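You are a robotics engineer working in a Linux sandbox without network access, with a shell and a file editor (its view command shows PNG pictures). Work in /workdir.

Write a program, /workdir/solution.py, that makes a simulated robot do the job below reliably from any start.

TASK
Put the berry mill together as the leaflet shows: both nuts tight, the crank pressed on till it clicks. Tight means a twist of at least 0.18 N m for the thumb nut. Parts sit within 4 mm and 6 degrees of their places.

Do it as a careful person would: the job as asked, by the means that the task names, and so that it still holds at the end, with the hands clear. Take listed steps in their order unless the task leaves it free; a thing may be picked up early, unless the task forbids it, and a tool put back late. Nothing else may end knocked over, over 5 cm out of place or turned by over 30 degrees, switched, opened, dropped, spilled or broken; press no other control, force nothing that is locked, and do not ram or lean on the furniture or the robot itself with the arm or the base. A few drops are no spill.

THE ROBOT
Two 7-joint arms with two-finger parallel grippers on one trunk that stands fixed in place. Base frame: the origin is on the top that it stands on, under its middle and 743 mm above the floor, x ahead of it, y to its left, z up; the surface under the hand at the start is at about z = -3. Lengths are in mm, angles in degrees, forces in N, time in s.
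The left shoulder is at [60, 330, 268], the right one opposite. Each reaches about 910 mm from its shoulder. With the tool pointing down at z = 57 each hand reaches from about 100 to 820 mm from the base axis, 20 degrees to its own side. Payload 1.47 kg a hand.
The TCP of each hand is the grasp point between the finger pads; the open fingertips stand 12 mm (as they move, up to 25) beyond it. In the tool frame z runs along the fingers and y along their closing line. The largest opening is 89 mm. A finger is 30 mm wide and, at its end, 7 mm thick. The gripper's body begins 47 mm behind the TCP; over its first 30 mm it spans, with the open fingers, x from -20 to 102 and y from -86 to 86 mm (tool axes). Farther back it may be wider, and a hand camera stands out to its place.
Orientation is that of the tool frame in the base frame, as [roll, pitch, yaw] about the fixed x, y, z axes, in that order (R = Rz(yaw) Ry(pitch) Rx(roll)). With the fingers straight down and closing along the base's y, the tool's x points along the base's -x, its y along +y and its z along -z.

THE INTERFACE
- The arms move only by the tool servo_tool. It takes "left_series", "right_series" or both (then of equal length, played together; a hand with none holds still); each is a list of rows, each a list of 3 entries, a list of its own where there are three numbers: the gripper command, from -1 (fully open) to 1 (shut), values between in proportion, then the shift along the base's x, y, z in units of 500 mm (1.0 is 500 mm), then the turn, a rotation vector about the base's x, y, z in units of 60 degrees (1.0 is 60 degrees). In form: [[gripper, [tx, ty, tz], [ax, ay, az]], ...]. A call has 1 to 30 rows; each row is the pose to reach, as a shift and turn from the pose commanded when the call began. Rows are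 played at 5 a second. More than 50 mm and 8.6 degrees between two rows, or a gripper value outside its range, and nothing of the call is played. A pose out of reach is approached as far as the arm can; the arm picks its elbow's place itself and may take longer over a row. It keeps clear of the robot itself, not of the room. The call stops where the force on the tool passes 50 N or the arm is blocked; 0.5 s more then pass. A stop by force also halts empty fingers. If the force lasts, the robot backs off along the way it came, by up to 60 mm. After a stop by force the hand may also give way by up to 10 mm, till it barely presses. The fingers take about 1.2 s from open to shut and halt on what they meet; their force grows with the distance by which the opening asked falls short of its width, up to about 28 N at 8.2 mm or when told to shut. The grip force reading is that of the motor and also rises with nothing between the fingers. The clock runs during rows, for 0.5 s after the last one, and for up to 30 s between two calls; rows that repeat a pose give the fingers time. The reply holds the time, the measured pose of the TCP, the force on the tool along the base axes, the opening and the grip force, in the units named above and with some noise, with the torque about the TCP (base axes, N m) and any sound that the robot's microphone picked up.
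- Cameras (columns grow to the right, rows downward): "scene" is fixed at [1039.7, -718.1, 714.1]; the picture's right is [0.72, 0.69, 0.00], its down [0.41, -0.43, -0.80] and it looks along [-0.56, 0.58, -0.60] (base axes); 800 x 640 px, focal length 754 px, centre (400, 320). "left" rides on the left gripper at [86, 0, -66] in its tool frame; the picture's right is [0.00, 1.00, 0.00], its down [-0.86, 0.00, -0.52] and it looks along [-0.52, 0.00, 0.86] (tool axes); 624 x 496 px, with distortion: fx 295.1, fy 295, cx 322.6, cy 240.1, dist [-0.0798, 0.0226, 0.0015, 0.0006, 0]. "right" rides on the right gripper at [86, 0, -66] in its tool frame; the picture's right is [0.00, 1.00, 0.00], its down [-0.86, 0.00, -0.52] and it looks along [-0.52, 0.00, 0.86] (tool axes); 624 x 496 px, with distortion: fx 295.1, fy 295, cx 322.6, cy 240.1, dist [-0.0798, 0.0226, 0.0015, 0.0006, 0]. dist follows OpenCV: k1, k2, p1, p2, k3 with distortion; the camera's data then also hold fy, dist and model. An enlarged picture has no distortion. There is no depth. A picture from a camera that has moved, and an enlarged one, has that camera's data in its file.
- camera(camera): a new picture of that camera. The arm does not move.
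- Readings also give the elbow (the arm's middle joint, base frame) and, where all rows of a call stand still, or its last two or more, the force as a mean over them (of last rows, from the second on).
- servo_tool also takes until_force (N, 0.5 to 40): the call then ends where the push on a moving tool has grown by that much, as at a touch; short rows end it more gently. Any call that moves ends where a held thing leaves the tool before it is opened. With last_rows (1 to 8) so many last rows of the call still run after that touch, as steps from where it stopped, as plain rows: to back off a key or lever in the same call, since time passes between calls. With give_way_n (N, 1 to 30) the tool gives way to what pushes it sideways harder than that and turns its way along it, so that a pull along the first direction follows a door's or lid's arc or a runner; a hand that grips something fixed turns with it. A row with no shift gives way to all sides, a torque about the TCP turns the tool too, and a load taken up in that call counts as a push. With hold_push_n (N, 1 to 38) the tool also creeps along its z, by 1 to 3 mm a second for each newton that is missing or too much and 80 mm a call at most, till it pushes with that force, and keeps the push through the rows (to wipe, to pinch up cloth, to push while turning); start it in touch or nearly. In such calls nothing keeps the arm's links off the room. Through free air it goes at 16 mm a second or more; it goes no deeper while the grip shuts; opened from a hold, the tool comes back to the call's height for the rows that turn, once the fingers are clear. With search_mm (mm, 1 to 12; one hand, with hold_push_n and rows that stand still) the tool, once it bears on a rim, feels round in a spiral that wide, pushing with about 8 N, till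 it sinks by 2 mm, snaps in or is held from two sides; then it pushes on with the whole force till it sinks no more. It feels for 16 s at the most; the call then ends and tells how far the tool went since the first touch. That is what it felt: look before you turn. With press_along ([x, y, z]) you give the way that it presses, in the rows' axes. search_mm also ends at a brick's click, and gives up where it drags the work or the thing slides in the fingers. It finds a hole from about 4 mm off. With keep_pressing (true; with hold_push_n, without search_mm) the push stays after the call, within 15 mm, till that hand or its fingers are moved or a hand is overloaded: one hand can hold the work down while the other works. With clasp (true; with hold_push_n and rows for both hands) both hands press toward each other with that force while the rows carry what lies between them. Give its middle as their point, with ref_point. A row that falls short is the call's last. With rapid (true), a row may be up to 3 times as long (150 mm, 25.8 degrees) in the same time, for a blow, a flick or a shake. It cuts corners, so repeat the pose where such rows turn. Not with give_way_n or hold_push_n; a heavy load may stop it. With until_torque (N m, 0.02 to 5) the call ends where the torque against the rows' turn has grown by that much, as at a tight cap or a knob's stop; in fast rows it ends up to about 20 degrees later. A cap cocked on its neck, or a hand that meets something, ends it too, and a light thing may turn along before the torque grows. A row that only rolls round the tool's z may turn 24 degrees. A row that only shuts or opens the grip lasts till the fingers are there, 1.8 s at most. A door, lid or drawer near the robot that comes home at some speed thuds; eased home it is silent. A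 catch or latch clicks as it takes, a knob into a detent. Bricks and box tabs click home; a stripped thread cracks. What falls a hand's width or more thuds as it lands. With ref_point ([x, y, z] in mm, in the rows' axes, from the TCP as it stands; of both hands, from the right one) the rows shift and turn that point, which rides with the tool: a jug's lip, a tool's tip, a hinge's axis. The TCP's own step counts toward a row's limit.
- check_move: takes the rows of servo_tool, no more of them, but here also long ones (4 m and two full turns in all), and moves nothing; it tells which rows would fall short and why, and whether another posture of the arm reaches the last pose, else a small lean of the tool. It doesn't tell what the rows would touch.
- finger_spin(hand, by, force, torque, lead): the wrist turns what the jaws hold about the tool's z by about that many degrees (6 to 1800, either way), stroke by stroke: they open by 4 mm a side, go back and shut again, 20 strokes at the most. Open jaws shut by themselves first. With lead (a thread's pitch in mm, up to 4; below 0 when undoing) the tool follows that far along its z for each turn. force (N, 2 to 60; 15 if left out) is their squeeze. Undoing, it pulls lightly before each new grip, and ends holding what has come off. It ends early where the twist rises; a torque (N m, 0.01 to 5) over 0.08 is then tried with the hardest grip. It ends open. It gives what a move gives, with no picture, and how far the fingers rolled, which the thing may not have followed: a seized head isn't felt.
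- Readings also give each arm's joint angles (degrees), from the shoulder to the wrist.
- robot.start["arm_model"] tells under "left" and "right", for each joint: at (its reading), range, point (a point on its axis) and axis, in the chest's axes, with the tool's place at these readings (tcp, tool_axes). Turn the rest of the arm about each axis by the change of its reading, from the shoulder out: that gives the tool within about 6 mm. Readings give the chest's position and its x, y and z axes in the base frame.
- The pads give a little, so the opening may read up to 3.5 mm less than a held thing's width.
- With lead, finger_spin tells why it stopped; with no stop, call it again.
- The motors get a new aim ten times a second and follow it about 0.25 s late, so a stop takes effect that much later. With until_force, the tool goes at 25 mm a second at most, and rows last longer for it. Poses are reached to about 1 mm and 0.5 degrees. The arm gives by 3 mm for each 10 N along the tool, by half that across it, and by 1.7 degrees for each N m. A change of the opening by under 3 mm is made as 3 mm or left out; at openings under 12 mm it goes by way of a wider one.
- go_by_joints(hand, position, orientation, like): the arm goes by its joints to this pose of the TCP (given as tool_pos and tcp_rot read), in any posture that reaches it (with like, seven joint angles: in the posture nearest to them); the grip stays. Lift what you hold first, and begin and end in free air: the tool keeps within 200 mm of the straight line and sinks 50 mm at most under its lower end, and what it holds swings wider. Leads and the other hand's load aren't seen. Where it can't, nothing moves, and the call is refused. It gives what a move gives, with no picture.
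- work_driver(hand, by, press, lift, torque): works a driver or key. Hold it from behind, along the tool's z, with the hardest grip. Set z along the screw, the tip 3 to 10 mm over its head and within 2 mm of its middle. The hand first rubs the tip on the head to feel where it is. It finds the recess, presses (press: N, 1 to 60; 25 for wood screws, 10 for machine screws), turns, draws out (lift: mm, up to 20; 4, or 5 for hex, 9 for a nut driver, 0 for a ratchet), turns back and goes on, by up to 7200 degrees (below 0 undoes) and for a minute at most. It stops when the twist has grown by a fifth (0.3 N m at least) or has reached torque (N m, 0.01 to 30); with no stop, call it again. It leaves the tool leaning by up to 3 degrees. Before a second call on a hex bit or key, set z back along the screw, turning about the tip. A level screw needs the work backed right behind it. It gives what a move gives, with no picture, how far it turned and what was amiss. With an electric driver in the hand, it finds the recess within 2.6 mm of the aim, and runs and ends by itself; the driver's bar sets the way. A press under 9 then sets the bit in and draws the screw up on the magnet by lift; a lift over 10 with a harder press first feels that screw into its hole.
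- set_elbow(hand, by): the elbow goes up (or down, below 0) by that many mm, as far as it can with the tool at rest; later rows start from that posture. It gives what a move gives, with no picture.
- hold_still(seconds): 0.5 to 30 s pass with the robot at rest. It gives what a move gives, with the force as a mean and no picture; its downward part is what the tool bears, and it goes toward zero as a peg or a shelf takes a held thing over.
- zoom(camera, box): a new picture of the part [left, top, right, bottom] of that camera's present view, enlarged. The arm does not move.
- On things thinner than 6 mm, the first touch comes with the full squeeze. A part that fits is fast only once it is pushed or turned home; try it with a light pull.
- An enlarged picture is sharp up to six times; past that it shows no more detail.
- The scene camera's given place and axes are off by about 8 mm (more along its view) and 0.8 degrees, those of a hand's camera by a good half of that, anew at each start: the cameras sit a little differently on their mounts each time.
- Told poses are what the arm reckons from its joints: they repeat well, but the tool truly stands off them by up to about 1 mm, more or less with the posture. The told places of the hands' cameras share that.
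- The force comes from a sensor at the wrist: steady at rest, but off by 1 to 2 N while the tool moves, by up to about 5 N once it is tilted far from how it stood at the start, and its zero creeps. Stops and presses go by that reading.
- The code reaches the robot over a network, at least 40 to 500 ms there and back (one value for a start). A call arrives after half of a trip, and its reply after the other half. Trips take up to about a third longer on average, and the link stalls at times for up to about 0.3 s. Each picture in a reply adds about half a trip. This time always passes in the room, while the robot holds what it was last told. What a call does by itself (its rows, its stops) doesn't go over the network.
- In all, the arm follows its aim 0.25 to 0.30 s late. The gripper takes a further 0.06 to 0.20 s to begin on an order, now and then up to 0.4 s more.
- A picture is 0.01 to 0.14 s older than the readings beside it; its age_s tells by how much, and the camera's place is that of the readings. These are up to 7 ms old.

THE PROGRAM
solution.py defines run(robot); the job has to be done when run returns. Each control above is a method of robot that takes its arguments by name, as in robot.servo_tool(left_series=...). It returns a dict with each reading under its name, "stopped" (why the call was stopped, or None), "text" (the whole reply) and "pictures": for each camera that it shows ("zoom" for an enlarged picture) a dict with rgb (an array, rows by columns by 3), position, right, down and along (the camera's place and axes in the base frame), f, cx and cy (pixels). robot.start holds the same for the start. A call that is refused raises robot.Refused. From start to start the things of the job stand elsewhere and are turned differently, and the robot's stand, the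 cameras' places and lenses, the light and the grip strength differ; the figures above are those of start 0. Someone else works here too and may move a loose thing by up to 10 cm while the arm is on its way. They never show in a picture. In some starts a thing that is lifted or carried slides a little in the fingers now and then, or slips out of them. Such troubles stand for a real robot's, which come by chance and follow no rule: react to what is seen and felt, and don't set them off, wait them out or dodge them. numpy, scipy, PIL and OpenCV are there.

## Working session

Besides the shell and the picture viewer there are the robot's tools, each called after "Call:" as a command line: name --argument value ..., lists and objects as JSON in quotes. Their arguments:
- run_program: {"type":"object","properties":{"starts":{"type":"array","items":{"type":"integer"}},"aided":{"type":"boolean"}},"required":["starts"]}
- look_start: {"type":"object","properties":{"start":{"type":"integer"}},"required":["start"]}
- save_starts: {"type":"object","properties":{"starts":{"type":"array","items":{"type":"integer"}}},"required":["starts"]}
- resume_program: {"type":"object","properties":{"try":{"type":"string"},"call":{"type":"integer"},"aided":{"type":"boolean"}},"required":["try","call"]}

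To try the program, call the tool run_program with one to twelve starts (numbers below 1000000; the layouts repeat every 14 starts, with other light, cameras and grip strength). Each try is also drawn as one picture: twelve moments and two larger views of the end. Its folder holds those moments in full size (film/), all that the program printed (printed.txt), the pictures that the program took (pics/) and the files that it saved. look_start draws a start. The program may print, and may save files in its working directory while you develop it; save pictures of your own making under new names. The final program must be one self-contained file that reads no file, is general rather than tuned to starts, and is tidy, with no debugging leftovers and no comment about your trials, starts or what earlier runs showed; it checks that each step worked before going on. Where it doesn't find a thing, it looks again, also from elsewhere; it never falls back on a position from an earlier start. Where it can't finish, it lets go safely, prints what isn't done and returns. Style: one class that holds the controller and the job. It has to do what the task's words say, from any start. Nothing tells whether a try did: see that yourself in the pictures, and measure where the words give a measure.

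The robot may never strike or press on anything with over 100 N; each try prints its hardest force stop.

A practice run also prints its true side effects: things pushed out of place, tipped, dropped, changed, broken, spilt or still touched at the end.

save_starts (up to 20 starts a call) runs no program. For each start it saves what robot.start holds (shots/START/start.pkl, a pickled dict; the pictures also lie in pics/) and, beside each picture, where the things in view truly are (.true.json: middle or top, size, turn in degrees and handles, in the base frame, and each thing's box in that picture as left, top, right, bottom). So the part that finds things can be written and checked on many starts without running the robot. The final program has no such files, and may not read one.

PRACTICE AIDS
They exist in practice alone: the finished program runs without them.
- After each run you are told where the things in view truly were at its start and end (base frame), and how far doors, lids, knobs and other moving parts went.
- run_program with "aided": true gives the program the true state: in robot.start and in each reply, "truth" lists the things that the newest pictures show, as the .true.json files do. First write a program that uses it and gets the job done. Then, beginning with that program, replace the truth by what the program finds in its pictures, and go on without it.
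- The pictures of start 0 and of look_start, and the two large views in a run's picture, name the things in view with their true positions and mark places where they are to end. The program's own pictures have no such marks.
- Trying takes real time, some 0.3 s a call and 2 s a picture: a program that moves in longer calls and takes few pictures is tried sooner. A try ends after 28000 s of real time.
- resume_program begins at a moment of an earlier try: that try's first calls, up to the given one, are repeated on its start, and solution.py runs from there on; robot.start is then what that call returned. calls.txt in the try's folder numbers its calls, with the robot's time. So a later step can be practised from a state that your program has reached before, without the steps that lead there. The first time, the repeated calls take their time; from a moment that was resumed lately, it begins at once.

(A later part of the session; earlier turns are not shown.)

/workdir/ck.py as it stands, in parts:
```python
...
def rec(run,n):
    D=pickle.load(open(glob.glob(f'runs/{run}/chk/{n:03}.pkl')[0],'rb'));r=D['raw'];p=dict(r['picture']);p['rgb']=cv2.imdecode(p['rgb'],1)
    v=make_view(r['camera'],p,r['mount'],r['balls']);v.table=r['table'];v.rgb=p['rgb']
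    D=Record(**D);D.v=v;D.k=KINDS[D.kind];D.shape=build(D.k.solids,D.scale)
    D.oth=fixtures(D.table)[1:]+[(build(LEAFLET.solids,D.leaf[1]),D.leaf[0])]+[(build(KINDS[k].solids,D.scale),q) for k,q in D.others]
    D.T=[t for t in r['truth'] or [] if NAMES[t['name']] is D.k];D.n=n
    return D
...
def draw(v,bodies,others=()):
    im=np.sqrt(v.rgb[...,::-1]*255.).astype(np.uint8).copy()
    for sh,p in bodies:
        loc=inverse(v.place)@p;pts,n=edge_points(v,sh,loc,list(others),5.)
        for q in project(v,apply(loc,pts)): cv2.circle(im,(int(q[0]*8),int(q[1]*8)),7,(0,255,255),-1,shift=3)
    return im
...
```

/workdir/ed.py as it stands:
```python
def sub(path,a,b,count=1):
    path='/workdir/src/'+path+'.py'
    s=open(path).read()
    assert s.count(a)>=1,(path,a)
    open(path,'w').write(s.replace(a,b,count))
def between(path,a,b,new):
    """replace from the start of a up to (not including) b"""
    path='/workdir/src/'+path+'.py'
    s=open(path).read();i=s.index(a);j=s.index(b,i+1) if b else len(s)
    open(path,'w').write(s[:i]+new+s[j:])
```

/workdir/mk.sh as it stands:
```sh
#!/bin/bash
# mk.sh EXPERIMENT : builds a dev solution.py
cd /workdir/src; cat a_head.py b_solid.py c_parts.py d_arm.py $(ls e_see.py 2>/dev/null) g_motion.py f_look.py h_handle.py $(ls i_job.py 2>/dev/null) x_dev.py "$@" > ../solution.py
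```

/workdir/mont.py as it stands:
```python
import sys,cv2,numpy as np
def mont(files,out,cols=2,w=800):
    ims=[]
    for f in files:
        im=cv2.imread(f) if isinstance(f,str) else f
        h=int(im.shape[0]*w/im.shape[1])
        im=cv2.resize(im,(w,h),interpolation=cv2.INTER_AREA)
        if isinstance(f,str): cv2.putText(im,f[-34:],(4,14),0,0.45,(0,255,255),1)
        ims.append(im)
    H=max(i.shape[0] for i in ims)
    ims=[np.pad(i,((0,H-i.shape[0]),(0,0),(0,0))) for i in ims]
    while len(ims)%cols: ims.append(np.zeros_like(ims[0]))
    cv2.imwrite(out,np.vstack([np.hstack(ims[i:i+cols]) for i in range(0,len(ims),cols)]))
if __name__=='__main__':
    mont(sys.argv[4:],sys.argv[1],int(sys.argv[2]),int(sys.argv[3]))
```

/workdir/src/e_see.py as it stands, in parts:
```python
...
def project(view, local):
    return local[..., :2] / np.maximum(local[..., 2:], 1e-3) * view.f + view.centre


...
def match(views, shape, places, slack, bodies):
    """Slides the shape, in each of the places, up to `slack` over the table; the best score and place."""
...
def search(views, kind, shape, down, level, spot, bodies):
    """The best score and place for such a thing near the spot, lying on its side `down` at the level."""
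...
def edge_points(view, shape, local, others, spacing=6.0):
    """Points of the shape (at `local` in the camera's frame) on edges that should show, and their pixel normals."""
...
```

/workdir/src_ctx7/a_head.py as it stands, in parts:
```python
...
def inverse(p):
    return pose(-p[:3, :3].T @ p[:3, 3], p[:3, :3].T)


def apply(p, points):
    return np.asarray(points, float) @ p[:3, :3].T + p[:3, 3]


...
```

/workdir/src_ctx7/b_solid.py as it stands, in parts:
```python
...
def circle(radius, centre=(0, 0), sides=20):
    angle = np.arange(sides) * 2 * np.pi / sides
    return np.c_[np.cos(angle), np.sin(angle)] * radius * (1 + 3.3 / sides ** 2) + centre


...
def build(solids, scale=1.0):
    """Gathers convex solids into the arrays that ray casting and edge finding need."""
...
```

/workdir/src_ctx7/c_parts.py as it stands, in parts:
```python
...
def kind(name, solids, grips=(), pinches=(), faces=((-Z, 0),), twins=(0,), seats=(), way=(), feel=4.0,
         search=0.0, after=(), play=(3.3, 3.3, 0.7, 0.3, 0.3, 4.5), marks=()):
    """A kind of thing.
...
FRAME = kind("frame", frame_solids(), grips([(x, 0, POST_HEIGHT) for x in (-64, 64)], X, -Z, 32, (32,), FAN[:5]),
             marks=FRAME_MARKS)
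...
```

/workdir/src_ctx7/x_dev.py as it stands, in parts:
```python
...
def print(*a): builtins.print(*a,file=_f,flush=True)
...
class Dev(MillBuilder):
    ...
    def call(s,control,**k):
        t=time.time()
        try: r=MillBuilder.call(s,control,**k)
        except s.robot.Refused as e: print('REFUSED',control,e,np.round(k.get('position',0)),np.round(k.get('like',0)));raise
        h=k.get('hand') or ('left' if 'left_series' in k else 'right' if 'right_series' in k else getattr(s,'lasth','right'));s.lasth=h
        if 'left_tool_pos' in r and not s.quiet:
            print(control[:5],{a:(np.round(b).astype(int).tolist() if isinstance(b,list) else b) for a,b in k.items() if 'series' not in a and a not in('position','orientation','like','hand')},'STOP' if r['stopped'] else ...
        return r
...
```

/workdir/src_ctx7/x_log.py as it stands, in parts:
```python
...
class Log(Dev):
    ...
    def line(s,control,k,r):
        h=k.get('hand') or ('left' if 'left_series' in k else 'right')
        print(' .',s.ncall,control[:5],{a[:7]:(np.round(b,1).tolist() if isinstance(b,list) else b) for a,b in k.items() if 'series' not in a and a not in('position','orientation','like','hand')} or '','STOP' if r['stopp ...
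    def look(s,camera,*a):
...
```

```bash
cd /workdir && cat src/g_motion.py
```

```text
# -------------------------------------------------------------------- job

CAMERAS = (*HANDS, "scene")
SWIVELS = (0, 35, -35, 70, -70)
ARM_MARGIN = 12.0
MOST_ROWS = 30
HARDEST = 5.5  # the cost of a step beyond which the frame is better moved
NUT_TORQUE = 0.3  # N m, well over the 0.18 that counts as tight
OVERVIEWS = [(150, -170), (450, -330), (720, -150)]
FURTHER_OVERVIEWS = [(600, -560), (200, -580), (450, -30), (20, -120), (900, -200)]
STEEP_DIPS, LOW_DIPS = (70, 55, 40), (55, 70, 40)  # angles below level to look at, the liked one first
SURE, FAIRLY_SURE, STILL_THERE = 0.55, 0.4, 0.3  # how well edges and colours have to suit a thing
SLIPS = [turn(Y, angle) for angle in (0, 6, -6, 13, -13)] + [shift(x=6), shift(x=-6), shift(z=6)]


def cheapest(ways):
    return sorted(ways, key=lambda way: way.cost)


def solid(things):
    return [(thing.shape, thing.place) for thing in things]


class MillBuilder:
    """Controls the two arms and puts the mill together. A step that fails raises RuntimeError."""

    def __init__(self, robot):
        self.robot, self.now = robot, dict(robot.start)
        self.mishaps = (RuntimeError, ValueError, robot.Refused)
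        self.opening = {hand: self.width(hand) for hand in HANDS}
        self.aim = {hand: self.tool(hand) for hand in HANDS}
        self.load = {hand: None for hand in HANDS}
        self.rest, self.first_figure = {}, np.vstack([self.figure(hand) for hand in HANDS])
        self.things, self.room = [], []
        self.table, self.scale = 0.0, USUAL_SCALE
        self.frame = self.outline = self.leaflet = self.wall = None
        self.views, self.floor = [], 285.0
        self.mounts = {camera: np.eye(4) for camera in CAMERAS}
        self.tints = {camera: [] for camera in CAMERAS}
        self.way_out = {hand: [] for hand in HANDS}
        self.heard, self.keep_clear = [], []
        self.random = np.random.default_rng(0)

    # ---------------------------------------------------------- readings

    def call(self, control, **arguments):
        reply = getattr(self.robot, control)(**arguments)
        self.now.update(reply)
        self.heard += [line for line in reply["text"].splitlines() if line.startswith("heard")]
        for hand, thing in self.load.items():
            if thing:
                thing.place = self.tool(hand) @ thing.hold
                if "left the tool" in (reply.get("stopped") or ""):
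                    self.aim[hand] = self.tool(hand)
                    self.feel_hold(hand)
                    raise RuntimeError(f"the {thing.kind.name} slid in the fingers")
        return reply

    def feel_hold(self, hand):
        """Breaks off if the fingers have closed too far to be holding their part."""
        thing = self.load[hand]
        if self.width(hand) < max(thing.grip.width * self.scale - 6, 0.3):
            self.miss(thing, "has slipped out of the fingers")

    def miss(self, thing, how):
        """Notes that a thing has to be looked for again, first on what is beneath it, and breaks off the step."""
        self.load = {hand: None if load is thing else load for hand, load in self.load.items()}
        middle = apply(thing.place, thing.shape.middle)
        ground = middle[2] - cast(self.bodies(thing), middle, -Z[None])[0][0]
        thing.place = moved(thing.place, min(max(ground, self.table) - bottom(thing.shape, thing.place), 0) * Z)
        thing.lost = True
        raise RuntimeError(f"the {thing.kind.name} {how}")

    def tool(self, hand):
        rotation = Rotation.from_euler("xyz", self.now[hand + "_tcp_rot"], degrees=True)
        return pose(self.now[hand + "_tool_pos"], rotation.as_matrix())

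    def joints(self, hand):
        return np.array(self.now[hand + "_joint angles"])

    def width(self, hand):
        return self.now[hand + "_grip_width"]

    def force(self, hand):
        return np.array(self.now[hand + "_force"])

    def unloaded(self, hand):
        """Where the tool would stand if nothing pushed it."""
        tool = self.tool(hand)
        return tool @ pose(-(self.force(hand) @ tool[:3, :3]) * (0.15, 0.15, 0.3))

    # -------------------------------------------------- what is in the way

    def bodies(self, *without):
        """The room and the things in it, but for those named and those in the hands."""
        return self.room + solid(thing for thing in self.things if thing not in (*without, *self.load.values()))

    def scenery(self, *without):
        """What may hide something in a picture."""
        return self.room[1:] + solid(thing for thing in self.things if thing not in without and not thing.lost)

    def mill(self):
        """The frame and the parts that sit in it."""
        return [thing for thing in self.things if thing.seat is not None]

    def loose(self):
        return [thing for thing in self.things if thing.seat is None and thing.kind.seats]

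    def gear(self, hand):
        """The gripper and what it holds, as balls in the tool frame."""
        balls, load = hand_balls(self.width(hand)), self.load[hand]
        if load:
            points = apply(load.hold, skin(load.shape))
            balls = np.vstack([balls, np.c_[points, np.full(len(points), 2.0)]])
        return balls

    def figure(self, hand, joints=None, loaded=True):
        """An arm with its column and gripper, as balls in the base frame."""
        frames = link_frames(hand, self.joints(hand) if joints is None else joints)
        gear = self.gear(hand) if loaded else hand_balls(self.width(hand))
        tool = self.tool(hand)[None] if joints is None else tool_of(*frames)
        return np.vstack([column(hand), np.c_[arm_centres(hand, *frames)[0], ARM_BALLS[:, 3]],
                          np.c_[carried(tool, gear)[0], gear[:, 3]]])

    def arm_gaps(self, hand, joints, bodies, partner, gear=None):
        """For each posture, how much room the arm has to spare; with `gear`, the gripper too."""
        frames = link_frames(hand, joints)
        arm, radii = arm_centres(hand, *frames), ARM_BALLS[:, 3]
        balls = hand_balls(WIDEST) if gear is None else gear
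        ends, own, fore = carried(tool_of(*frames), balls), column(hand), ARM_LINKS >= 3
        gaps = [body_gaps(arm[:, ARM_LINKS > 0], radii[ARM_LINKS > 0], bodies) - ARM_MARGIN,
                ball_gaps(arm, radii, partner[:, :3], partner[:, 3]) - ARM_MARGIN,
                ball_gaps(ends, balls[:, 3], partner[:, :3], partner[:, 3]) - ARM_MARGIN,
                ball_gaps(ends, balls[:, 3], own[:, :3], own[:, 3]),
                ball_gaps(arm[:, fore], radii[fore], own[:, :3], own[:, 3]) - ARM_MARGIN,
                ball_gaps(ends, balls[:, 3], arm[:, ARM_LINKS < 4], radii[ARM_LINKS < 4]) - ARM_MARGIN,
                ball_gaps(arm[:, ARM_LINKS > 3], radii[ARM_LINKS > 3],
                          arm[:, ARM_LINKS < 2], radii[ARM_LINKS < 2]) - ARM_MARGIN]
        if gear is not None:
            gaps.append(body_gaps(ends, balls[:, 3], bodies))
        return np.min(gaps, axis=0)

    def postures(self, hand, chains, bodies, partner=None):
        """For chains of tool poses (n, steps, 4, 4): costs (inf where none fits) and the postures along them."""
        partner = self.figure(other(hand), self.rest.get(other(hand))) if partner is None else partner
        tools = np.repeat(chains, len(SWIVELS), axis=0)
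        found, costs = np.zeros((*tools.shape[:2], 7)), np.zeros(len(tools))
        alive = np.arange(len(tools))
        joints = seed_postures(hand, chains[:, 0], SWIVELS) if len(tools) else None
        for step in range(tools.shape[1]):
            if len(alive):
                joints, solved = solve_joints(hand, tools[alive, step], joints, wrap_wrist=step == 0)
                alive, joints = alive[solved], joints[solved]
            if len(alive):
                gaps = self.arm_gaps(hand, joints, bodies, partner)
                costs[alive] = np.maximum(costs[alive], awkwardness(joints) + 2 * np.clip(1 - gaps / 28, 0, 1))
                found[alive, step] = joints
                alive, joints = alive[gaps > 0], joints[gaps > 0]
        costs = np.where(np.isin(np.arange(len(tools)), alive), costs, np.inf).reshape(-1, len(SWIVELS))
        best = np.arange(len(chains)) * len(SWIVELS) + costs.argmin(1)
        return costs.min(1), found[best]

    # ------------------------------------------------------------ moving

    def glide(self, hand, *poses, speed=120.0, wait=1, **options):
        """Moves the tool along straight lines at about `speed` mm a second; returns why it was stopped, if it was."""
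        command, steps = float(np.clip(1 - 2 * self.opening[hand] / WIDEST, -1, 1)), []
        for last, goal in zip((self.aim[hand], *poses), poses):
            distance, angle = apart(last, goal)
            count = int(max(distance, angle * 6) / (speed / 5)) + 1
            steps += [blend(last, goal, number / count) for number in range(1, count + 1)]
        steps += steps[-1:] * wait
        for first in range(0, len(steps), MOST_ROWS):
            some = steps[first:first + MOST_ROWS]
            rows = [[command, (step[:3] / 500).tolist(), (step[3:] / 60).tolist()]
                    for step in (gap(self.aim[hand], each) for each in some)]
            stopped = self.call("servo_tool", **{hand + "_series": rows}, **options)["stopped"]
            self.aim[hand] = self.unloaded(hand) if stopped or "hold_push_n" in options else some[-1]
            if stopped:
                return stopped
        return None

    def touch(self, hand, goal, speed=25.0, force=3.0):
        """Moves the tool toward the goal; tells whether it met something, twice in the same place."""
        last = None
        while self.glide(hand, goal, speed=speed if last is None else min(speed, 12), until_force=force):
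            if last is not None and apart(last, self.aim[hand])[0] < 1.5:
                return True
            last = self.aim[hand]
        return False

    def set_grip(self, hand, opening):
        if abs(opening - self.opening[hand]) > 0.5:
            self.opening[hand] = float(np.clip(opening, 0, WIDEST))
            self.glide(hand, self.aim[hand], wait=3 + int(abs(self.width(hand) - opening) / 14))

    def route(self, hand, goal):
        """Postures by which the arm gets to the goal posture through free air, or None."""
        start, bodies, gear = self.joints(hand), self.bodies(), self.gear(hand)
        partner = self.figure(other(hand))
        ends = np.array([start, goal])
        need = np.minimum(self.arm_gaps(hand, ends, bodies, partner, gear) - 2, 22)
        upright = forward(hand, ends)[:, 2, 2].max() + (0.2 if self.load[hand] else 1.0)
        floor = min(self.floor, lowest(forward(hand, ends), gear).min()) - 8

        def free(joints):
            aside = np.linalg.norm((joints[:, None] - ends) * JOINT_WEIGHTS, axis=2)
            wanted = np.minimum((need + 1.5 * aside).min(1), np.maximum(need.min(), 0) + 22).clip(None, 22)
            tools = forward(hand, joints)
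            return ((self.arm_gaps(hand, joints, bodies, partner, gear) >= np.minimum(wanted, eager))
                    & (tools[:, 2, 2] <= upright) & (lowest(tools, gear) > floor))

        for count, spread, links, eager in ((0, 0, 0, 22), (50, 14, 0, 22), (120, 25, 5, 12), (300, 45, 8, 4)):
            between = start + self.random.uniform(-0.1, 1.1, (count, 1)).clip(0, 1) * (goal - start)
            between += self.random.normal(0, spread, (count, 7)) * (1, 0.7, 0.7, 0.7, 0.4, 0.5, 1)
            between += self.random.uniform(0, 35, (count, 2)) @ [(0, -1, 0, 0, 0, 1, 0), (0, 0, 0, -1, 0, 1, 0)]
            between = np.vstack([between.clip(LOWEST, HIGHEST), escapes(hand, ends, count // 5, self.random)])
            path = shortest_path(np.vstack([ends, between[free(between)]]) if count else ends, links, free)
            if path is not None:
                return path if len(path) < 4 else shortest_path(np.vstack([ends, path[1:-1]]), len(path), free)
        return None

    def swing(self, hand, goal):
        """One joint move. Where the robot will not make it, the tool is led along the same way."""
        tool = forward(hand, goal)[0]
        angles = Rotation.from_matrix(tool[:3, :3]).as_euler("xyz", degrees=True)
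        try:
            stopped = self.call("go_by_joints", hand=hand, position=tool[:3, 3].tolist(),
                                orientation=angles.tolist(), like=goal.tolist())["stopped"]
            self.aim[hand] = self.tool(hand)
        except self.robot.Refused:
            stopped = self.glide(hand, *forward(hand, np.linspace(self.joints(hand), goal, 7)[1:]), speed=180)
        if stopped:
            raise RuntimeError(f"the {hand} arm was stopped on its way")

    def travel(self, hand, goal, needed=True):
        """Brings the arm to a posture through free air; tells whether there is a way, unless one is needed."""
        self.withdraw(hand)
        for _ in range(3):
            path = self.route(hand, goal)
            if path is None:
                break
            for posture in (end for start, stop in zip(path, path[1:]) for end in legs(hand, start, stop)):
                self.swing(hand, posture)
                if np.abs(self.joints(hand) - posture).max() > 12:
                    break
            else:
                return True
        there = max(apart(self.tool(hand), forward(hand, goal)[0])) < 5
        if needed and not there:
            raise RuntimeError(f"the {hand} arm finds no free way")
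        return there

    def choose_rest(self, hand):
        """A folded posture in which the arm leaves the table to the other one."""
        folds = np.array([(heading, lift, 0, elbow, 0, 180 - elbow - lift, 0) for heading in range(-100, 91, 10)
                          for lift, elbow in ((-50, 150), (-50, 125), (-30, 100), (-20, 80), (-5, 60))], float)
        gaps = self.arm_gaps(hand, folds, self.bodies(), column(other(hand)), hand_balls(WIDEST))
        inward, low = np.clip(folds[:, 0] / 60 + 0.6, 0, 1), np.maximum(620 - forward(hand, folds)[:, 2, 3], 0)
        worth = np.minimum(gaps, 22) - np.abs(folds[:, 0] + 70) / 30 + folds[:, 3] / 20 - inward * low / 30
        worth += np.minimum(-apply(inverse(self.wall), forward(hand, folds)[:, :3, 3])[:, 1], 220) / 15
        self.rest[hand] = folds[worth.argmax()]

    def parked(self, hand):
        return np.abs(self.joints(hand) - self.rest[hand]).max() < 8

    def make_way_for(self, hand):
        """Parks the other arm."""
        if not self.parked(other(hand)):
            self.travel(other(hand), self.rest[other(hand)])

    def withdraw(self, hand):
        """Leads the tool back into free air by the way that was noted when it went in."""
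        poses, self.way_out[hand] = self.way_out[hand], self.way_out[hand][-1:]
        if poses:
            self.glide(hand, *poses, speed=80)
        self.way_out[hand] = []

    def begin(self, ways, alone=True):
        """Brings a hand to the start of the first of the ways that it can get to; returns that way."""
        barred = []
        for way in ways:
            if len(barred) < 5 and all(np.abs(way.joints[0] - each).max() > 25 for each in barred):
                if alone:
                    self.make_way_for(way.hand)
                self.withdraw(way.hand)
                if not self.load[way.hand]:
                    self.set_grip(way.hand, way.opening)
                if self.travel(way.hand, way.joints[0], needed=False):
                    return way
                barred.append(way.joints[0])
        raise RuntimeError("no hand finds a free way to the work")
```

```bash
cd /workdir && export OMP_NUM_THREADS=1 OPENBLAS_NUM_THREADS=1 && python3 - <<'E'
from ed import *
sub('x_log',"if not l.startswith(('left','right','time','chest'))]","if not l.startswith(('left','right','time','chest','stops so','fingers rolled','strokes'))]")
sub('x_log',"l.replace('; the commanded pose is now the measured one','')","l.split('; the commanded')[0].replace('the force on the tool changed by as much as was asked','touch')")
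E
sed -n '109,119p;123,125p' runs/028_start10/dev.txt | cut -c1-200; python3 ck.py 028_start10 $(sed -n '109,119p' runs/028_start10/dev.txt | grep -oE "^check_hold #[0-9]+" | tail -1 | cut -d# -f2) $(sed -n '123,125p' runs/028_start10/dev.txt | grep -oE "^seatview #[0-9]+" | tail -1 | cut -d# -f2)
```

```text
check_hold #23 short roller ok moved 0.1 0.1 sup [0.7, 0.56, 0.61, 0.62, 0.66, 0.75] agr [0.85 1.  ] err [-1.   0.6 -0.7] yaw -0.3 tilt 90
 . 126 go_by   r [310.3, 88.9, 161.0] F [0.1, -0.1, -0.7] w 34.8 q [44, 27, 18, 91, -6, 86, -70]  
 . 127 go_by   r [131.4, 60.3, 184.1] F [0.4, 0.5, -1.2] w 34.8 q [74, -19, 2, 148, 13, 39, -39]  
begin right cost 1.2 open 40 z [-0.07  0.25 -0.97]
sight #24 frame ok moved 0.1 0.1 sup [0.92] agr [0.97 0.42] err [-0.5  0.1 -1.1] yaw -0.1 tilt 0
check_hold #25 short roller ok moved 0.7 0.5 sup [0.82, 0.62, 0.75, 0.68, 0.71, 0.83] agr [0.85 1.  ] err [-0.9  0.4 -0.6] yaw -0.9 tilt 90
 . 130 servo   r [130.8, 60.0, 147.3] F [0.1, 0.1, -1.4] w 34.8 q [75, -15, 3, 152, 15, 31, -40]  
sight #26 frame ok moved 0.2 0.0 sup [0.89] agr [0.98 0.45] err [-0.6  0.2 -1.1] yaw -0.1 tilt 0
check_hold #27 short roller ok moved 0.4 0.8 sup [0.81, 0.58, 0.64, 0.69, 0.71, 0.66] agr [0.84 1.  ] err [-0.5  0.1 -1.6] yaw 3.1 tilt 90
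 . 133 servo {'until_f': 4}  r [130.9, 59.9, 147.0] F [0.1, -0.1, -1.5] w 34.8 q [75, -16, 3, 152, 16, 30, -41]  
 . 134 servo {'until_f': 3.0} STOP r [130.8, 60.0, 116.5] F [-0.1, -0.2, -0.8] w 34.8 q [76, -11, 2, 154, 19, 24, -44]  ['stops so far: 1, the hardest at 50 N', 'stopped in row 15 (right hand): the fo
seatview #28 lost False [ 0.1  0.   1.6 -0.   0.1  0. ]
check_seat short roller ok sup [0.87, 0.89, 0.92, 0.87, 0.97, 0.87] off [ 0.1  0.   1.6 -0.   0.1  0. ] err [-1.1  0.9  0.1] yaw -0.1 tilt 90
== fit long roller | call 138 t 290.1 real 331 sim 263 cpu 44 MB 330
```

View /workdir/v/a.png

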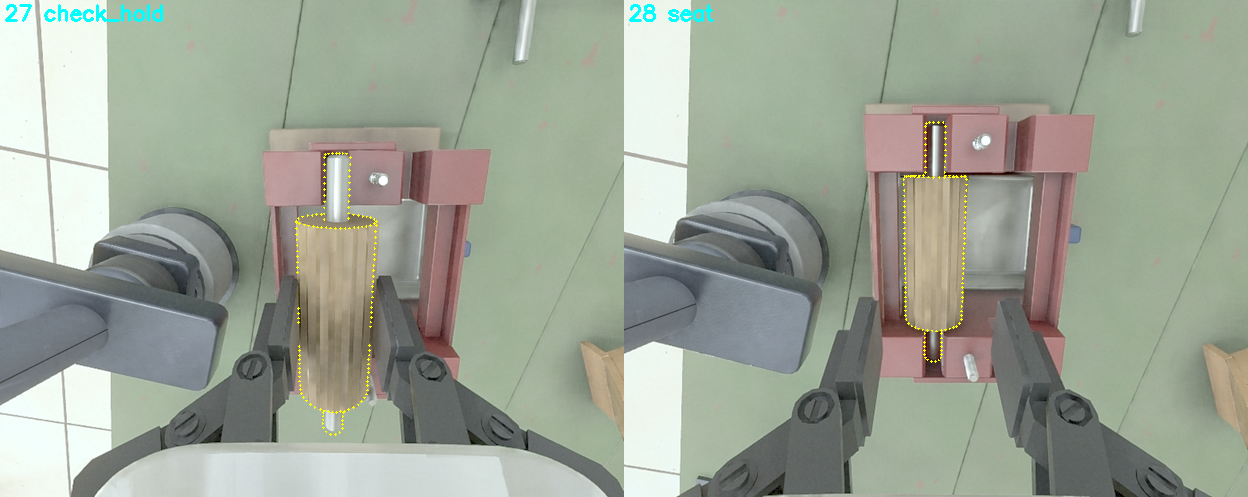

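```bash
cd /workdir && python3 - <<'E'
import glob,re
for f in sorted(glob.glob('runs/02[5-8]_start*/dev.txt')):
    L=open(f).read().split('\n');out=[]
    for i,l in enumerate(L):
        if l.startswith('check_hold') and 'roller' in l and "'until_f': 4" in L[i+1] and "'until_f': 3" in L[i+2]:
            z=[float(re.search(r'[lr] \[[-\d.]+, [-\d.]+, ([-\d.]+)\]',L[i+k])[1]) for k in (1,2)]
            b=[x for x in L[i-9:i] if x.startswith('begin')]
            if b: out.append(f"{l.split()[2][0]} {b[-1][-6:-1]} {z[0]-z[1]:.1f}{' STOP' if 'STOP' in L[i+2] else ''}")
    sc=re.findall(r'calib table (\S+) scale (\S+)','\n'.join(L))
    if out: print(f[5:16],sc[-1][1] if sc else '',out)
E
grep -n -B1 -A22 "^def fingertip" src/d_arm.py; grep -l "stops so far" runs/0[12]*/dev.txt | while read f; do echo $f $(grep -m1 "stops so far" $f | cut -c1-60) $(grep -o "hardest at [0-9]* N" $f | tail -1); done | tail -12
```

```text
025_start0/ 0.940 ['s . -1. 23.9 STOP', 'l -1.   23.9']
025_start1/ 0.947 ['s -1.   10.4 STOP', 'l -1.   24.7']
025_start11 0.924 ['s -1.   8.9 STOP', 'l -1.   23.7']
025_start12 0.949 ['s -1.   35.9', 'l -1.   24.1 STOP']
025_start3/ 0.945 ['s -0.96 26.9 STOP', 'l -1.   25.1']
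025_start5/ 0.994 ['s -1.   36.3', 'l -1.   25.8']
025_start6/ 0.979 ['s -0.97 35.0 STOP', 'l -1.   25.5']
025_start7/ 0.975 ['s -1.   9.1 STOP', 'l -1.   25.5']
025_start8/ 0.943 ['s -1.   17.1 STOP', 's -1.   20.7 STOP', 's -0.97 7.8 STOP', 's -0.97 8.6 STOP', 's -0.96 17.5 STOP', 's -1.   9.3 STOP', 's -1.   8.9 STOP']
028_start10 0.923 ['s -0.97 30.5 STOP', 'l -1.   22.4']
028_start13 0.994 ['s -1.   34.7', 'l -1.   24.2']
028_start8/ 0.946 ['s -1.   31.7 STOP', 'l -0.97 22.9']
028_start9/ 0.946 ['s -0.97 7.3 STOP', 'l -0.98 2.7 STOP', 'l -1.   23.1']
43-
44:def fingertip(width):
45-    """How far the fingertips stand beyond the TCP at an opening."""
46-    return np.sqrt(56.0 ** 2 - (width / 2 - 7.5) ** 2) - 30.0
47-
48-
49-def hand_balls(width):
50-    """The gripper at an opening, as balls in the tool frame."""
51-    tip, pad = fingertip(width), width / 2
52-    knuckle = [np.interp(width, (0, 44, WIDEST), values) for values in ((44, 64, 77), (-43, -51, -68))]
53-    half = [(x, pad + 3.5, tip - 3.5, 3.5) for x in (-12.5, -4, 4, 12.5)]
54-    half += [(x, pad + 7, tip - back, 7) for x in (-9, 9) for back in (15, 27, 39)]
55-    half += [(x, pad + 12, tip - 46, 9) for x in (-6, 6)]
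56-    half += [(0, pad + 24, tip - 57, 9), (0, *knuckle, 9)]
57-    half += [(x, y, -60, 14) for x in (-12, 12) for y in (12, 38)]
58-    half += [(0, 23, -92, 31), (0, 16, -130, 38), (0, 44, -169, 13), (-44, 6, -94, 17), (-44, 6, -112, 17)]
59-    centre = [(0, 0, -166, 41), (94, 0, -84, 21), (72, 0, -100, 9), (55, 0, -112, 9)]
60-    return np.vstack([half, np.array(half) * (1, -1, 1, 1), centre])
61-
62-
63-def link_frames(hand, joints):
64-    """Rotations (n, 7, 3, 3) and origins (n, 7, 3) of the links for n postures."""
65-    angles = np.radians(np.atleast_2d(joints))
66-    rotations, origins = np.empty((len(angles), 7, 3, 3)), np.empty((len(angles), 7, 3))
runs/021_start12/dev.txt stops so far: 1, the hardest at 61 N hardest at 61 N
runs/028_start10/dev.txt . 134 servo {'until_f': 3.0} STOP r [130.8, 60.0, 116.5] F hardest at 50 N
```

```bash
cd /workdir && python3 - <<'E'
import re
for f,lim in (('runs/028_start9/dev.txt',2),('runs/025_start7/dev.txt',1),('runs/025_start1/dev.txt',1),('runs/028_start8/dev.txt',1)):
    L=open(f).read().split('\n');n=0;print(f)
    for i,l in enumerate(L):
        if l.startswith('check_hold') and 'roller' in l and "'until_f': 4" in L[i+1] and 'STOP' in L[i+2] and n<lim:
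            n+=1;print(re.sub(r'sup.*agr','',L[i-1]));print(re.sub(r'sup.*agr','',l))
            for x in L[i+1:i+6]: print(x.split(' q ')[0][:120])
E
```

```text
runs/028_start9/dev.txt
sight #44 frame ok moved 0.3 0.1  [0.98 0.66] err [-0.   0.8  0. ] yaw -0.6 tilt 0
check_hold #45 short roller ok moved 0.7 0.2  [0.84 1.  ] err [ 0.4  1.  -1.6] yaw -12.7 tilt 88
 . 195 servo {'until_f': 4}  l [299.5, -120.5, 153.5] F [-0.3, -0.2, -1.6] w 35.7
 . 196 servo {'until_f': 3.0} STOP l [299.5, -120.5, 146.2] F [-0.1, -0.2, -0.8] w 35.7
 . 197 servo {'until_f': 3.0} STOP l [299.9, -120.7, 146.1] F [0.4, 0.0, 0.2] w 35.7
 . 198 servo   l [299.8, -119.9, 191.7] F [-0.1, -0.2, -1.9] w 35.7
 . 199 servo   l [299.2, -119.1, 154.2] F [-0.3, -0.2, -1.3] w 35.7
sight #46 frame ok moved 0.2 0.0  [0.99 0.65] err [-0.1  0.8  0.2] yaw -0.6 tilt 0
check_hold #47 short roller ok moved 2.1 1.8  [0.85 1.  ] err [ 2.   1.9 -3.3] yaw -11.5 tilt 89
 . 202 servo {'until_f': 4}  l [298.2, -120.9, 155.2] F [-0.1, -0.2, -1.1] w 35.7
 . 203 servo {'until_f': 3.0} STOP l [298.1, -120.8, 147.4] F [-0.3, 0.0, -1.2] w 35.7
 . 204 servo {'until_f': 3.0} STOP l [298.7, -121.9, 146.6] F [0.2, 0.2, 0.2] w 35.7
 . 205 servo {'until_f': 3.0} STOP l [298.4, -121.6, 146.4] F [-0.4, -0.3, -1.0] w 35.7
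 . 206 servo   l [299.9, -119.4, 191.8] F [-0.2, -0.4, -1.4] w 35.7
runs/025_start7/dev.txt
sight #44 frame ok moved 0.4 0.1  [0.96 0.58] err [-1.1 -0.  -1.3] yaw -0.1 tilt 0
check_hold #45 short roller ok moved 0.5 0.5  [0.91 1.  ] err [ 0.3  0.6 -3.3] yaw -8.1 tilt 89
 . 204 servo {'until_f': 4}  l [348.1, 117.5, 161.4] F [0.2, 0.3, -1.3] w 36.6
 . 205 servo {'until_f': 3.0} STOP l [348.3, 117.3, 152.3] F [0.2, 0.8, 0.2] w 36.6
 . 206 servo {'until_f': 3.0} STOP l [348.2, 117.4, 152.3] F [0.5, 0.3, -1.2] w 36.6
 . 207 servo   l [348.8, 118.4, 201.3] F [0.3, 0.3, -1.3] w 36.6
 . 208 servo   l [348.5, 118.9, 160.4] F [0.0, 0.4, -1.3] w 36.6
runs/025_start1/dev.txt
sight #60 frame ok moved 0.9 0.1  [0.96 0.57] err [ 0.6  0.1 -0.1] yaw 0.3 tilt 0
check_hold #61 short roller ok moved 0.8 0.2  [0.93 1.  ] err [-0.6  1.2 -4.4] yaw -8.5 tilt 89
 . 248 servo {'until_f': 4}  l [454.8, 211.2, 162.2] F [0.1, -0.3, -1.9] w 35.6
 . 249 servo {'until_f': 3.0} STOP l [455.0, 211.2, 151.8] F [0.2, -0.8, -1.7] w 35.6
 . 250 servo {'until_f': 3.0} STOP l [454.9, 211.4, 151.5] F [-0.3, 0.6, -0.1] w 35.6
 . 251 servo   l [455.0, 211.8, 199.5] F [-0.1, -0.3, -1.9] w 35.6
 . 252 servo   l [454.7, 211.8, 161.4] F [-0.1, -0.4, -1.6] w 35.6
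runs/028_start8/dev.txt
sight #27 frame ok moved 0.2 0.1  [0.97 0.58] err [ 0.2 -0.8  0.5] yaw -0.3 tilt 0
check_hold #28 short roller ok moved 1.7 0.2  [0.89 1.  ] err [-1.9  0.2  0.1] yaw -17.2 tilt 88
 . 128 servo {'until_f': 4}  r [489.2, -228.2, 154.6] F [-0.2, -0.1, -1.6] w 35.6
 . 129 servo {'until_f': 3.0} STOP r [489.6, -227.6, 122.9] F [-1.0, 0.1, -0.2] w 35.6
 . 130 servo {'until_f': 3.0}  r [489.5, -227.8, 122.8] F [-0.1, 2.1, 1.4] w 35.6
 . 131 servo   r [489.6, -228.4, 121.5] F [-0.1, -0.1, -0.2] w 45.6
 . 132 servo   r [488.1, -228.8, 181.6] F [-0.2, 0.1, -0.3] w 45.6
```

```bash
cd /workdir && export OMP_NUM_THREADS=1 OPENBLAS_NUM_THREADS=1 && ./mk.sh x_log.py && python3 - <<'E'
exec(open('ck.py').read())
ims=[]
for run,n in (('028_start9',45),('028_start9',47),('025_start7',45),('025_start1',61)):
    D=rec(run,n);fr=[(build(FRAME.solids,D.scale),q) for k,q in D.others if k=='frame']
    print(run,D.T[0],(inverse(fr[0][1])@D.after).round(2)[:3].tolist())
    ims.append(draw(D.v,[(D.shape,D.after)],D.oth))
mont(ims,'v/a.png',2,624)
E
```

```text
028_start9 {'name': 'short-shafted roller', 'centre': [302.0, -117.0, 136.0], 'size': [36.0, 36.0, 140.0], 'yaw': 166.0, 'tilt': 88, 'foot_top_z': [114.0, 158.0]} [[-1.0, -0.0, -0.0, 0.99], [0.0, -1.0, -0.0, 19.96], [-0.0, -0.0, 1.0, 136.31]]
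028_start9 {'name': 'short-shafted roller', 'centre': [301.0, -115.0, 137.0], 'size': [36.0, 36.0, 140.0], 'yaw': 164.0, 'tilt': 89, 'foot_top_z': [115.0, 159.0]} [[-1.0, -0.02, -0.02, -1.89], [0.02, -1.0, 0.0, 19.25], [-0.02, 0.0, 1.0, 135.47]]
025_start7 {'name': 'short-shafted roller', 'centre': [349.0, 119.0, 142.0], 'size': [37.0, 37.0, 145.0], 'yaw': 135.0, 'tilt': 89, 'foot_top_z': [121.0, 164.0]} [[-1.0, 0.0, -0.0, -0.05], [-0.0, -1.0, 0.0, 20.88], [-0.0, 0.0, 1.0, 140.99]]
025_start1 {'name': 'short-shafted roller', 'centre': [456.0, 212.0, 141.0], 'size': [36.0, 36.0, 141.0], 'yaw': -173.0, 'tilt': 89, 'foot_top_z': [120.0, 162.0]} [[1.0, -0.0, 0.0, 1.33], [0.0, 1.0, -0.01, 20.91], [-0.0, 0.01, 1.0, 136.7]]
```

View /workdir/v/a.png

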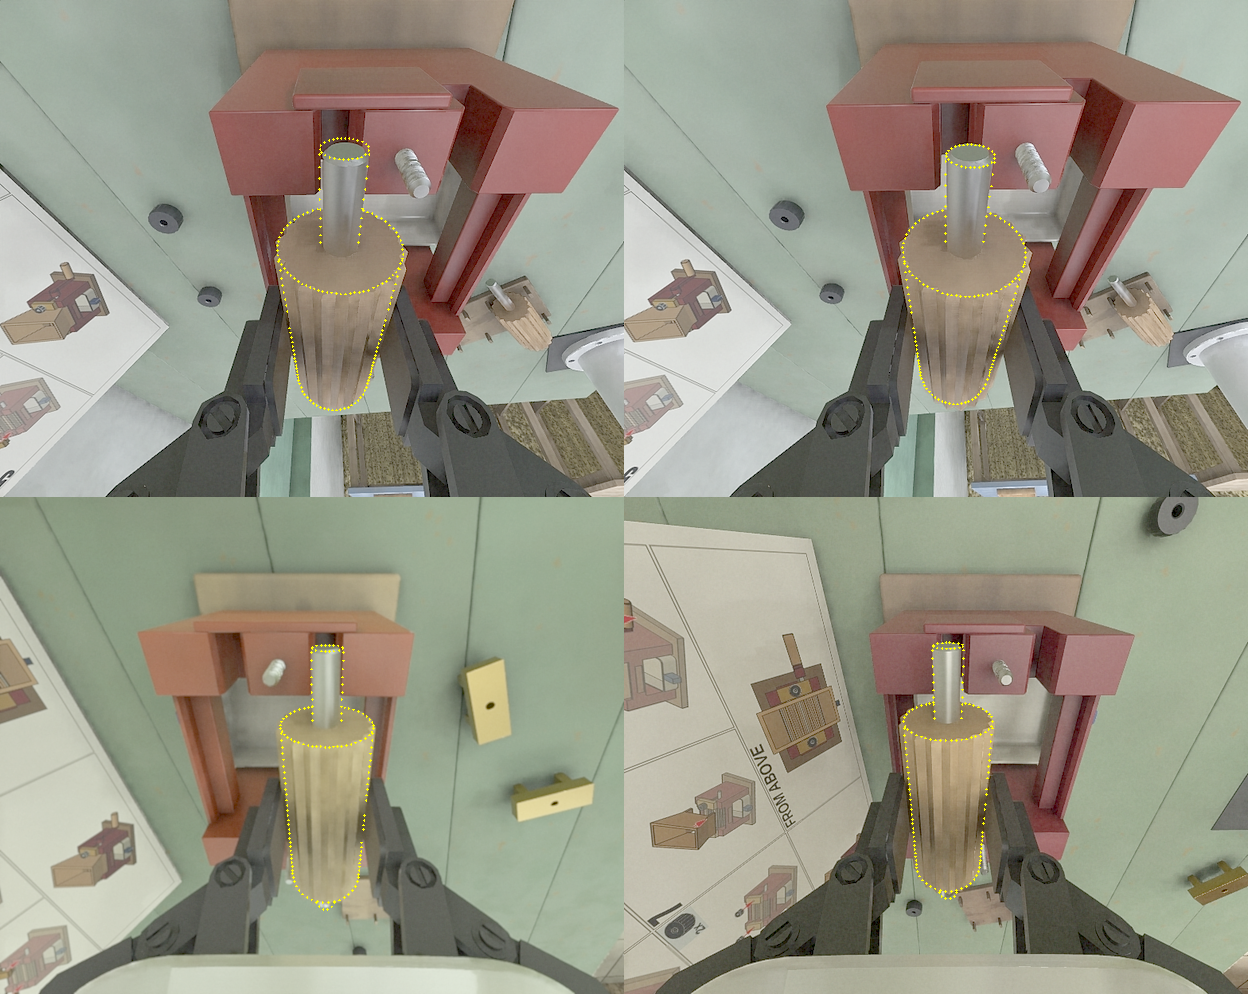

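```bash
cd /workdir && export OMP_NUM_THREADS=1 OPENBLAS_NUM_THREADS=1 && cat > t42.py <<'E'
exec(open('ck.py').read())
import re
# camera position in the frame's axes for views that show seated rollers
for run in ('028_start9','028_start10','028_start13','028_start8','025_start7','025_start1'):
    out=[]
    for l in open(f'runs/{run}/dev.txt'):
        m=re.match(r'(seatview|sight) #(\d+) (lost|frame)',l)
        if m:
            D=rec(run,int(m[2]));F=D.after if D.kind=='frame' else [q for k,q in D.others if k=='frame'][0]
            out.append(f"{m[2]}{D.kind[0]}:{(inverse(F)@D.v.place)[:3,3].round().astype(int).tolist()}")
    print(run,' '.join(out[3:14]).replace(', ',','))
E
python3 t42.py
```

```text
028_start9 32f:[-3,-141,195] 34f:[-4,-142,141] 36p:[-6,-31,181] 42f:[96,25,227] 44f:[95,24,193] 46f:[95,23,192] 48f:[97,26,191] 50s:[105,24,220] 51s:[3,144,265] 57f:[95,-14,230] 59f:[87,-14,194]
028_start10 24f:[64,23,283] 26f:[63,24,247] 28s:[46,26,274] 40f:[-85,-24,259] 42f:[-85,-23,222] 44l:[-84,-25,261] 45l:[-33,-150,272] 51f:[-54,-88,284] 53f:[-54,-88,242] 55c:[-53,-88,265] 61f:[55,87,284]
028_start13 20p:[1,-186,167] 26f:[-85,22,264] 28f:[-85,21,224] 30s:[-83,20,250] 36f:[-83,-20,265] 38f:[-84,-21,224] 40l:[-82,-21,260] 41l:[-50,-141,274] 47f:[-61,-85,293] 49f:[-61,-85,248] 51c:[-61,-85,269]
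028_start8 19p:[81,-98,253] 25f:[92,18,269] 27f:[91,18,231] 29s:[90,16,259] 35f:[113,-23,245] 37f:[113,-22,206] 39l:[125,-22,242] 45f:[-56,93,296] 47f:[-56,92,257] 49c:[-55,92,280] 68f:[63,93,295]
025_start7 31f:[-1,-123,199] 33f:[0,-122,142] 42f:[-89,19,270] 44f:[-91,20,236] 46f:[-91,20,235] 54f:[-90,-20,275] 56f:[-90,-20,235] 64f:[-60,-115,277] 66f:[-60,-113,233] 74f:[60,113,273] 76f:[60,112,230]
025_start1 27f:[60,88,292] 28f:[61,88,241] 29f:[61,88,182] 48f:[-1,-293,201] 50f:[0,-294,145] 58f:[92,22,263] 60f:[90,22,233] 62f:[90,22,234] 70f:[89,-19,270] 72f:[89,-19,234] 80f:[-60,88,296]
```

```bash
cd /workdir && export OMP_NUM_THREADS=1 OPENBLAS_NUM_THREADS=1 && cat > t43.py <<'E'
exec(open('ck.py').read())
ims=[]
for run,n in (('028_start9',51),('028_start10',45),('028_start10',28),('028_start13',41)):
    D=rec(run,n);F=[q for k,q in D.others if k=='frame'][0];v=D.v
    c=project(v,apply(inverse(v.place)@F,np.array([0,0,105.])*D.scale));k=2.6
    M=np.array([[k,0,312-k*c[0]],[0,k,312-k*c[1]]]);im=cv2.warpAffine(np.sqrt(v.rgb[...,::-1]*255.).astype(np.uint8),M,(624,624),flags=cv2.INTER_CUBIC)
    for sh,p,col,o in ((D.shape,D.after,(0,255,255),D.oth),(build(FRAME.solids,D.scale),F,(255,255,0),[(D.shape,D.after)])):
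        loc=inverse(v.place)@p;pts,_=edge_points(v,sh,loc,o,7.)
        for q in project(v,apply(loc,pts))@M[:,:2].T+M[:,2]: cv2.circle(im,(int(q[0]*8),int(q[1]*8)),8,col,-1,shift=3)
    ims.append(im)
mont(ims,'v/a.png',2,624)
E
python3 t43.py
```

```text
(no output)
```

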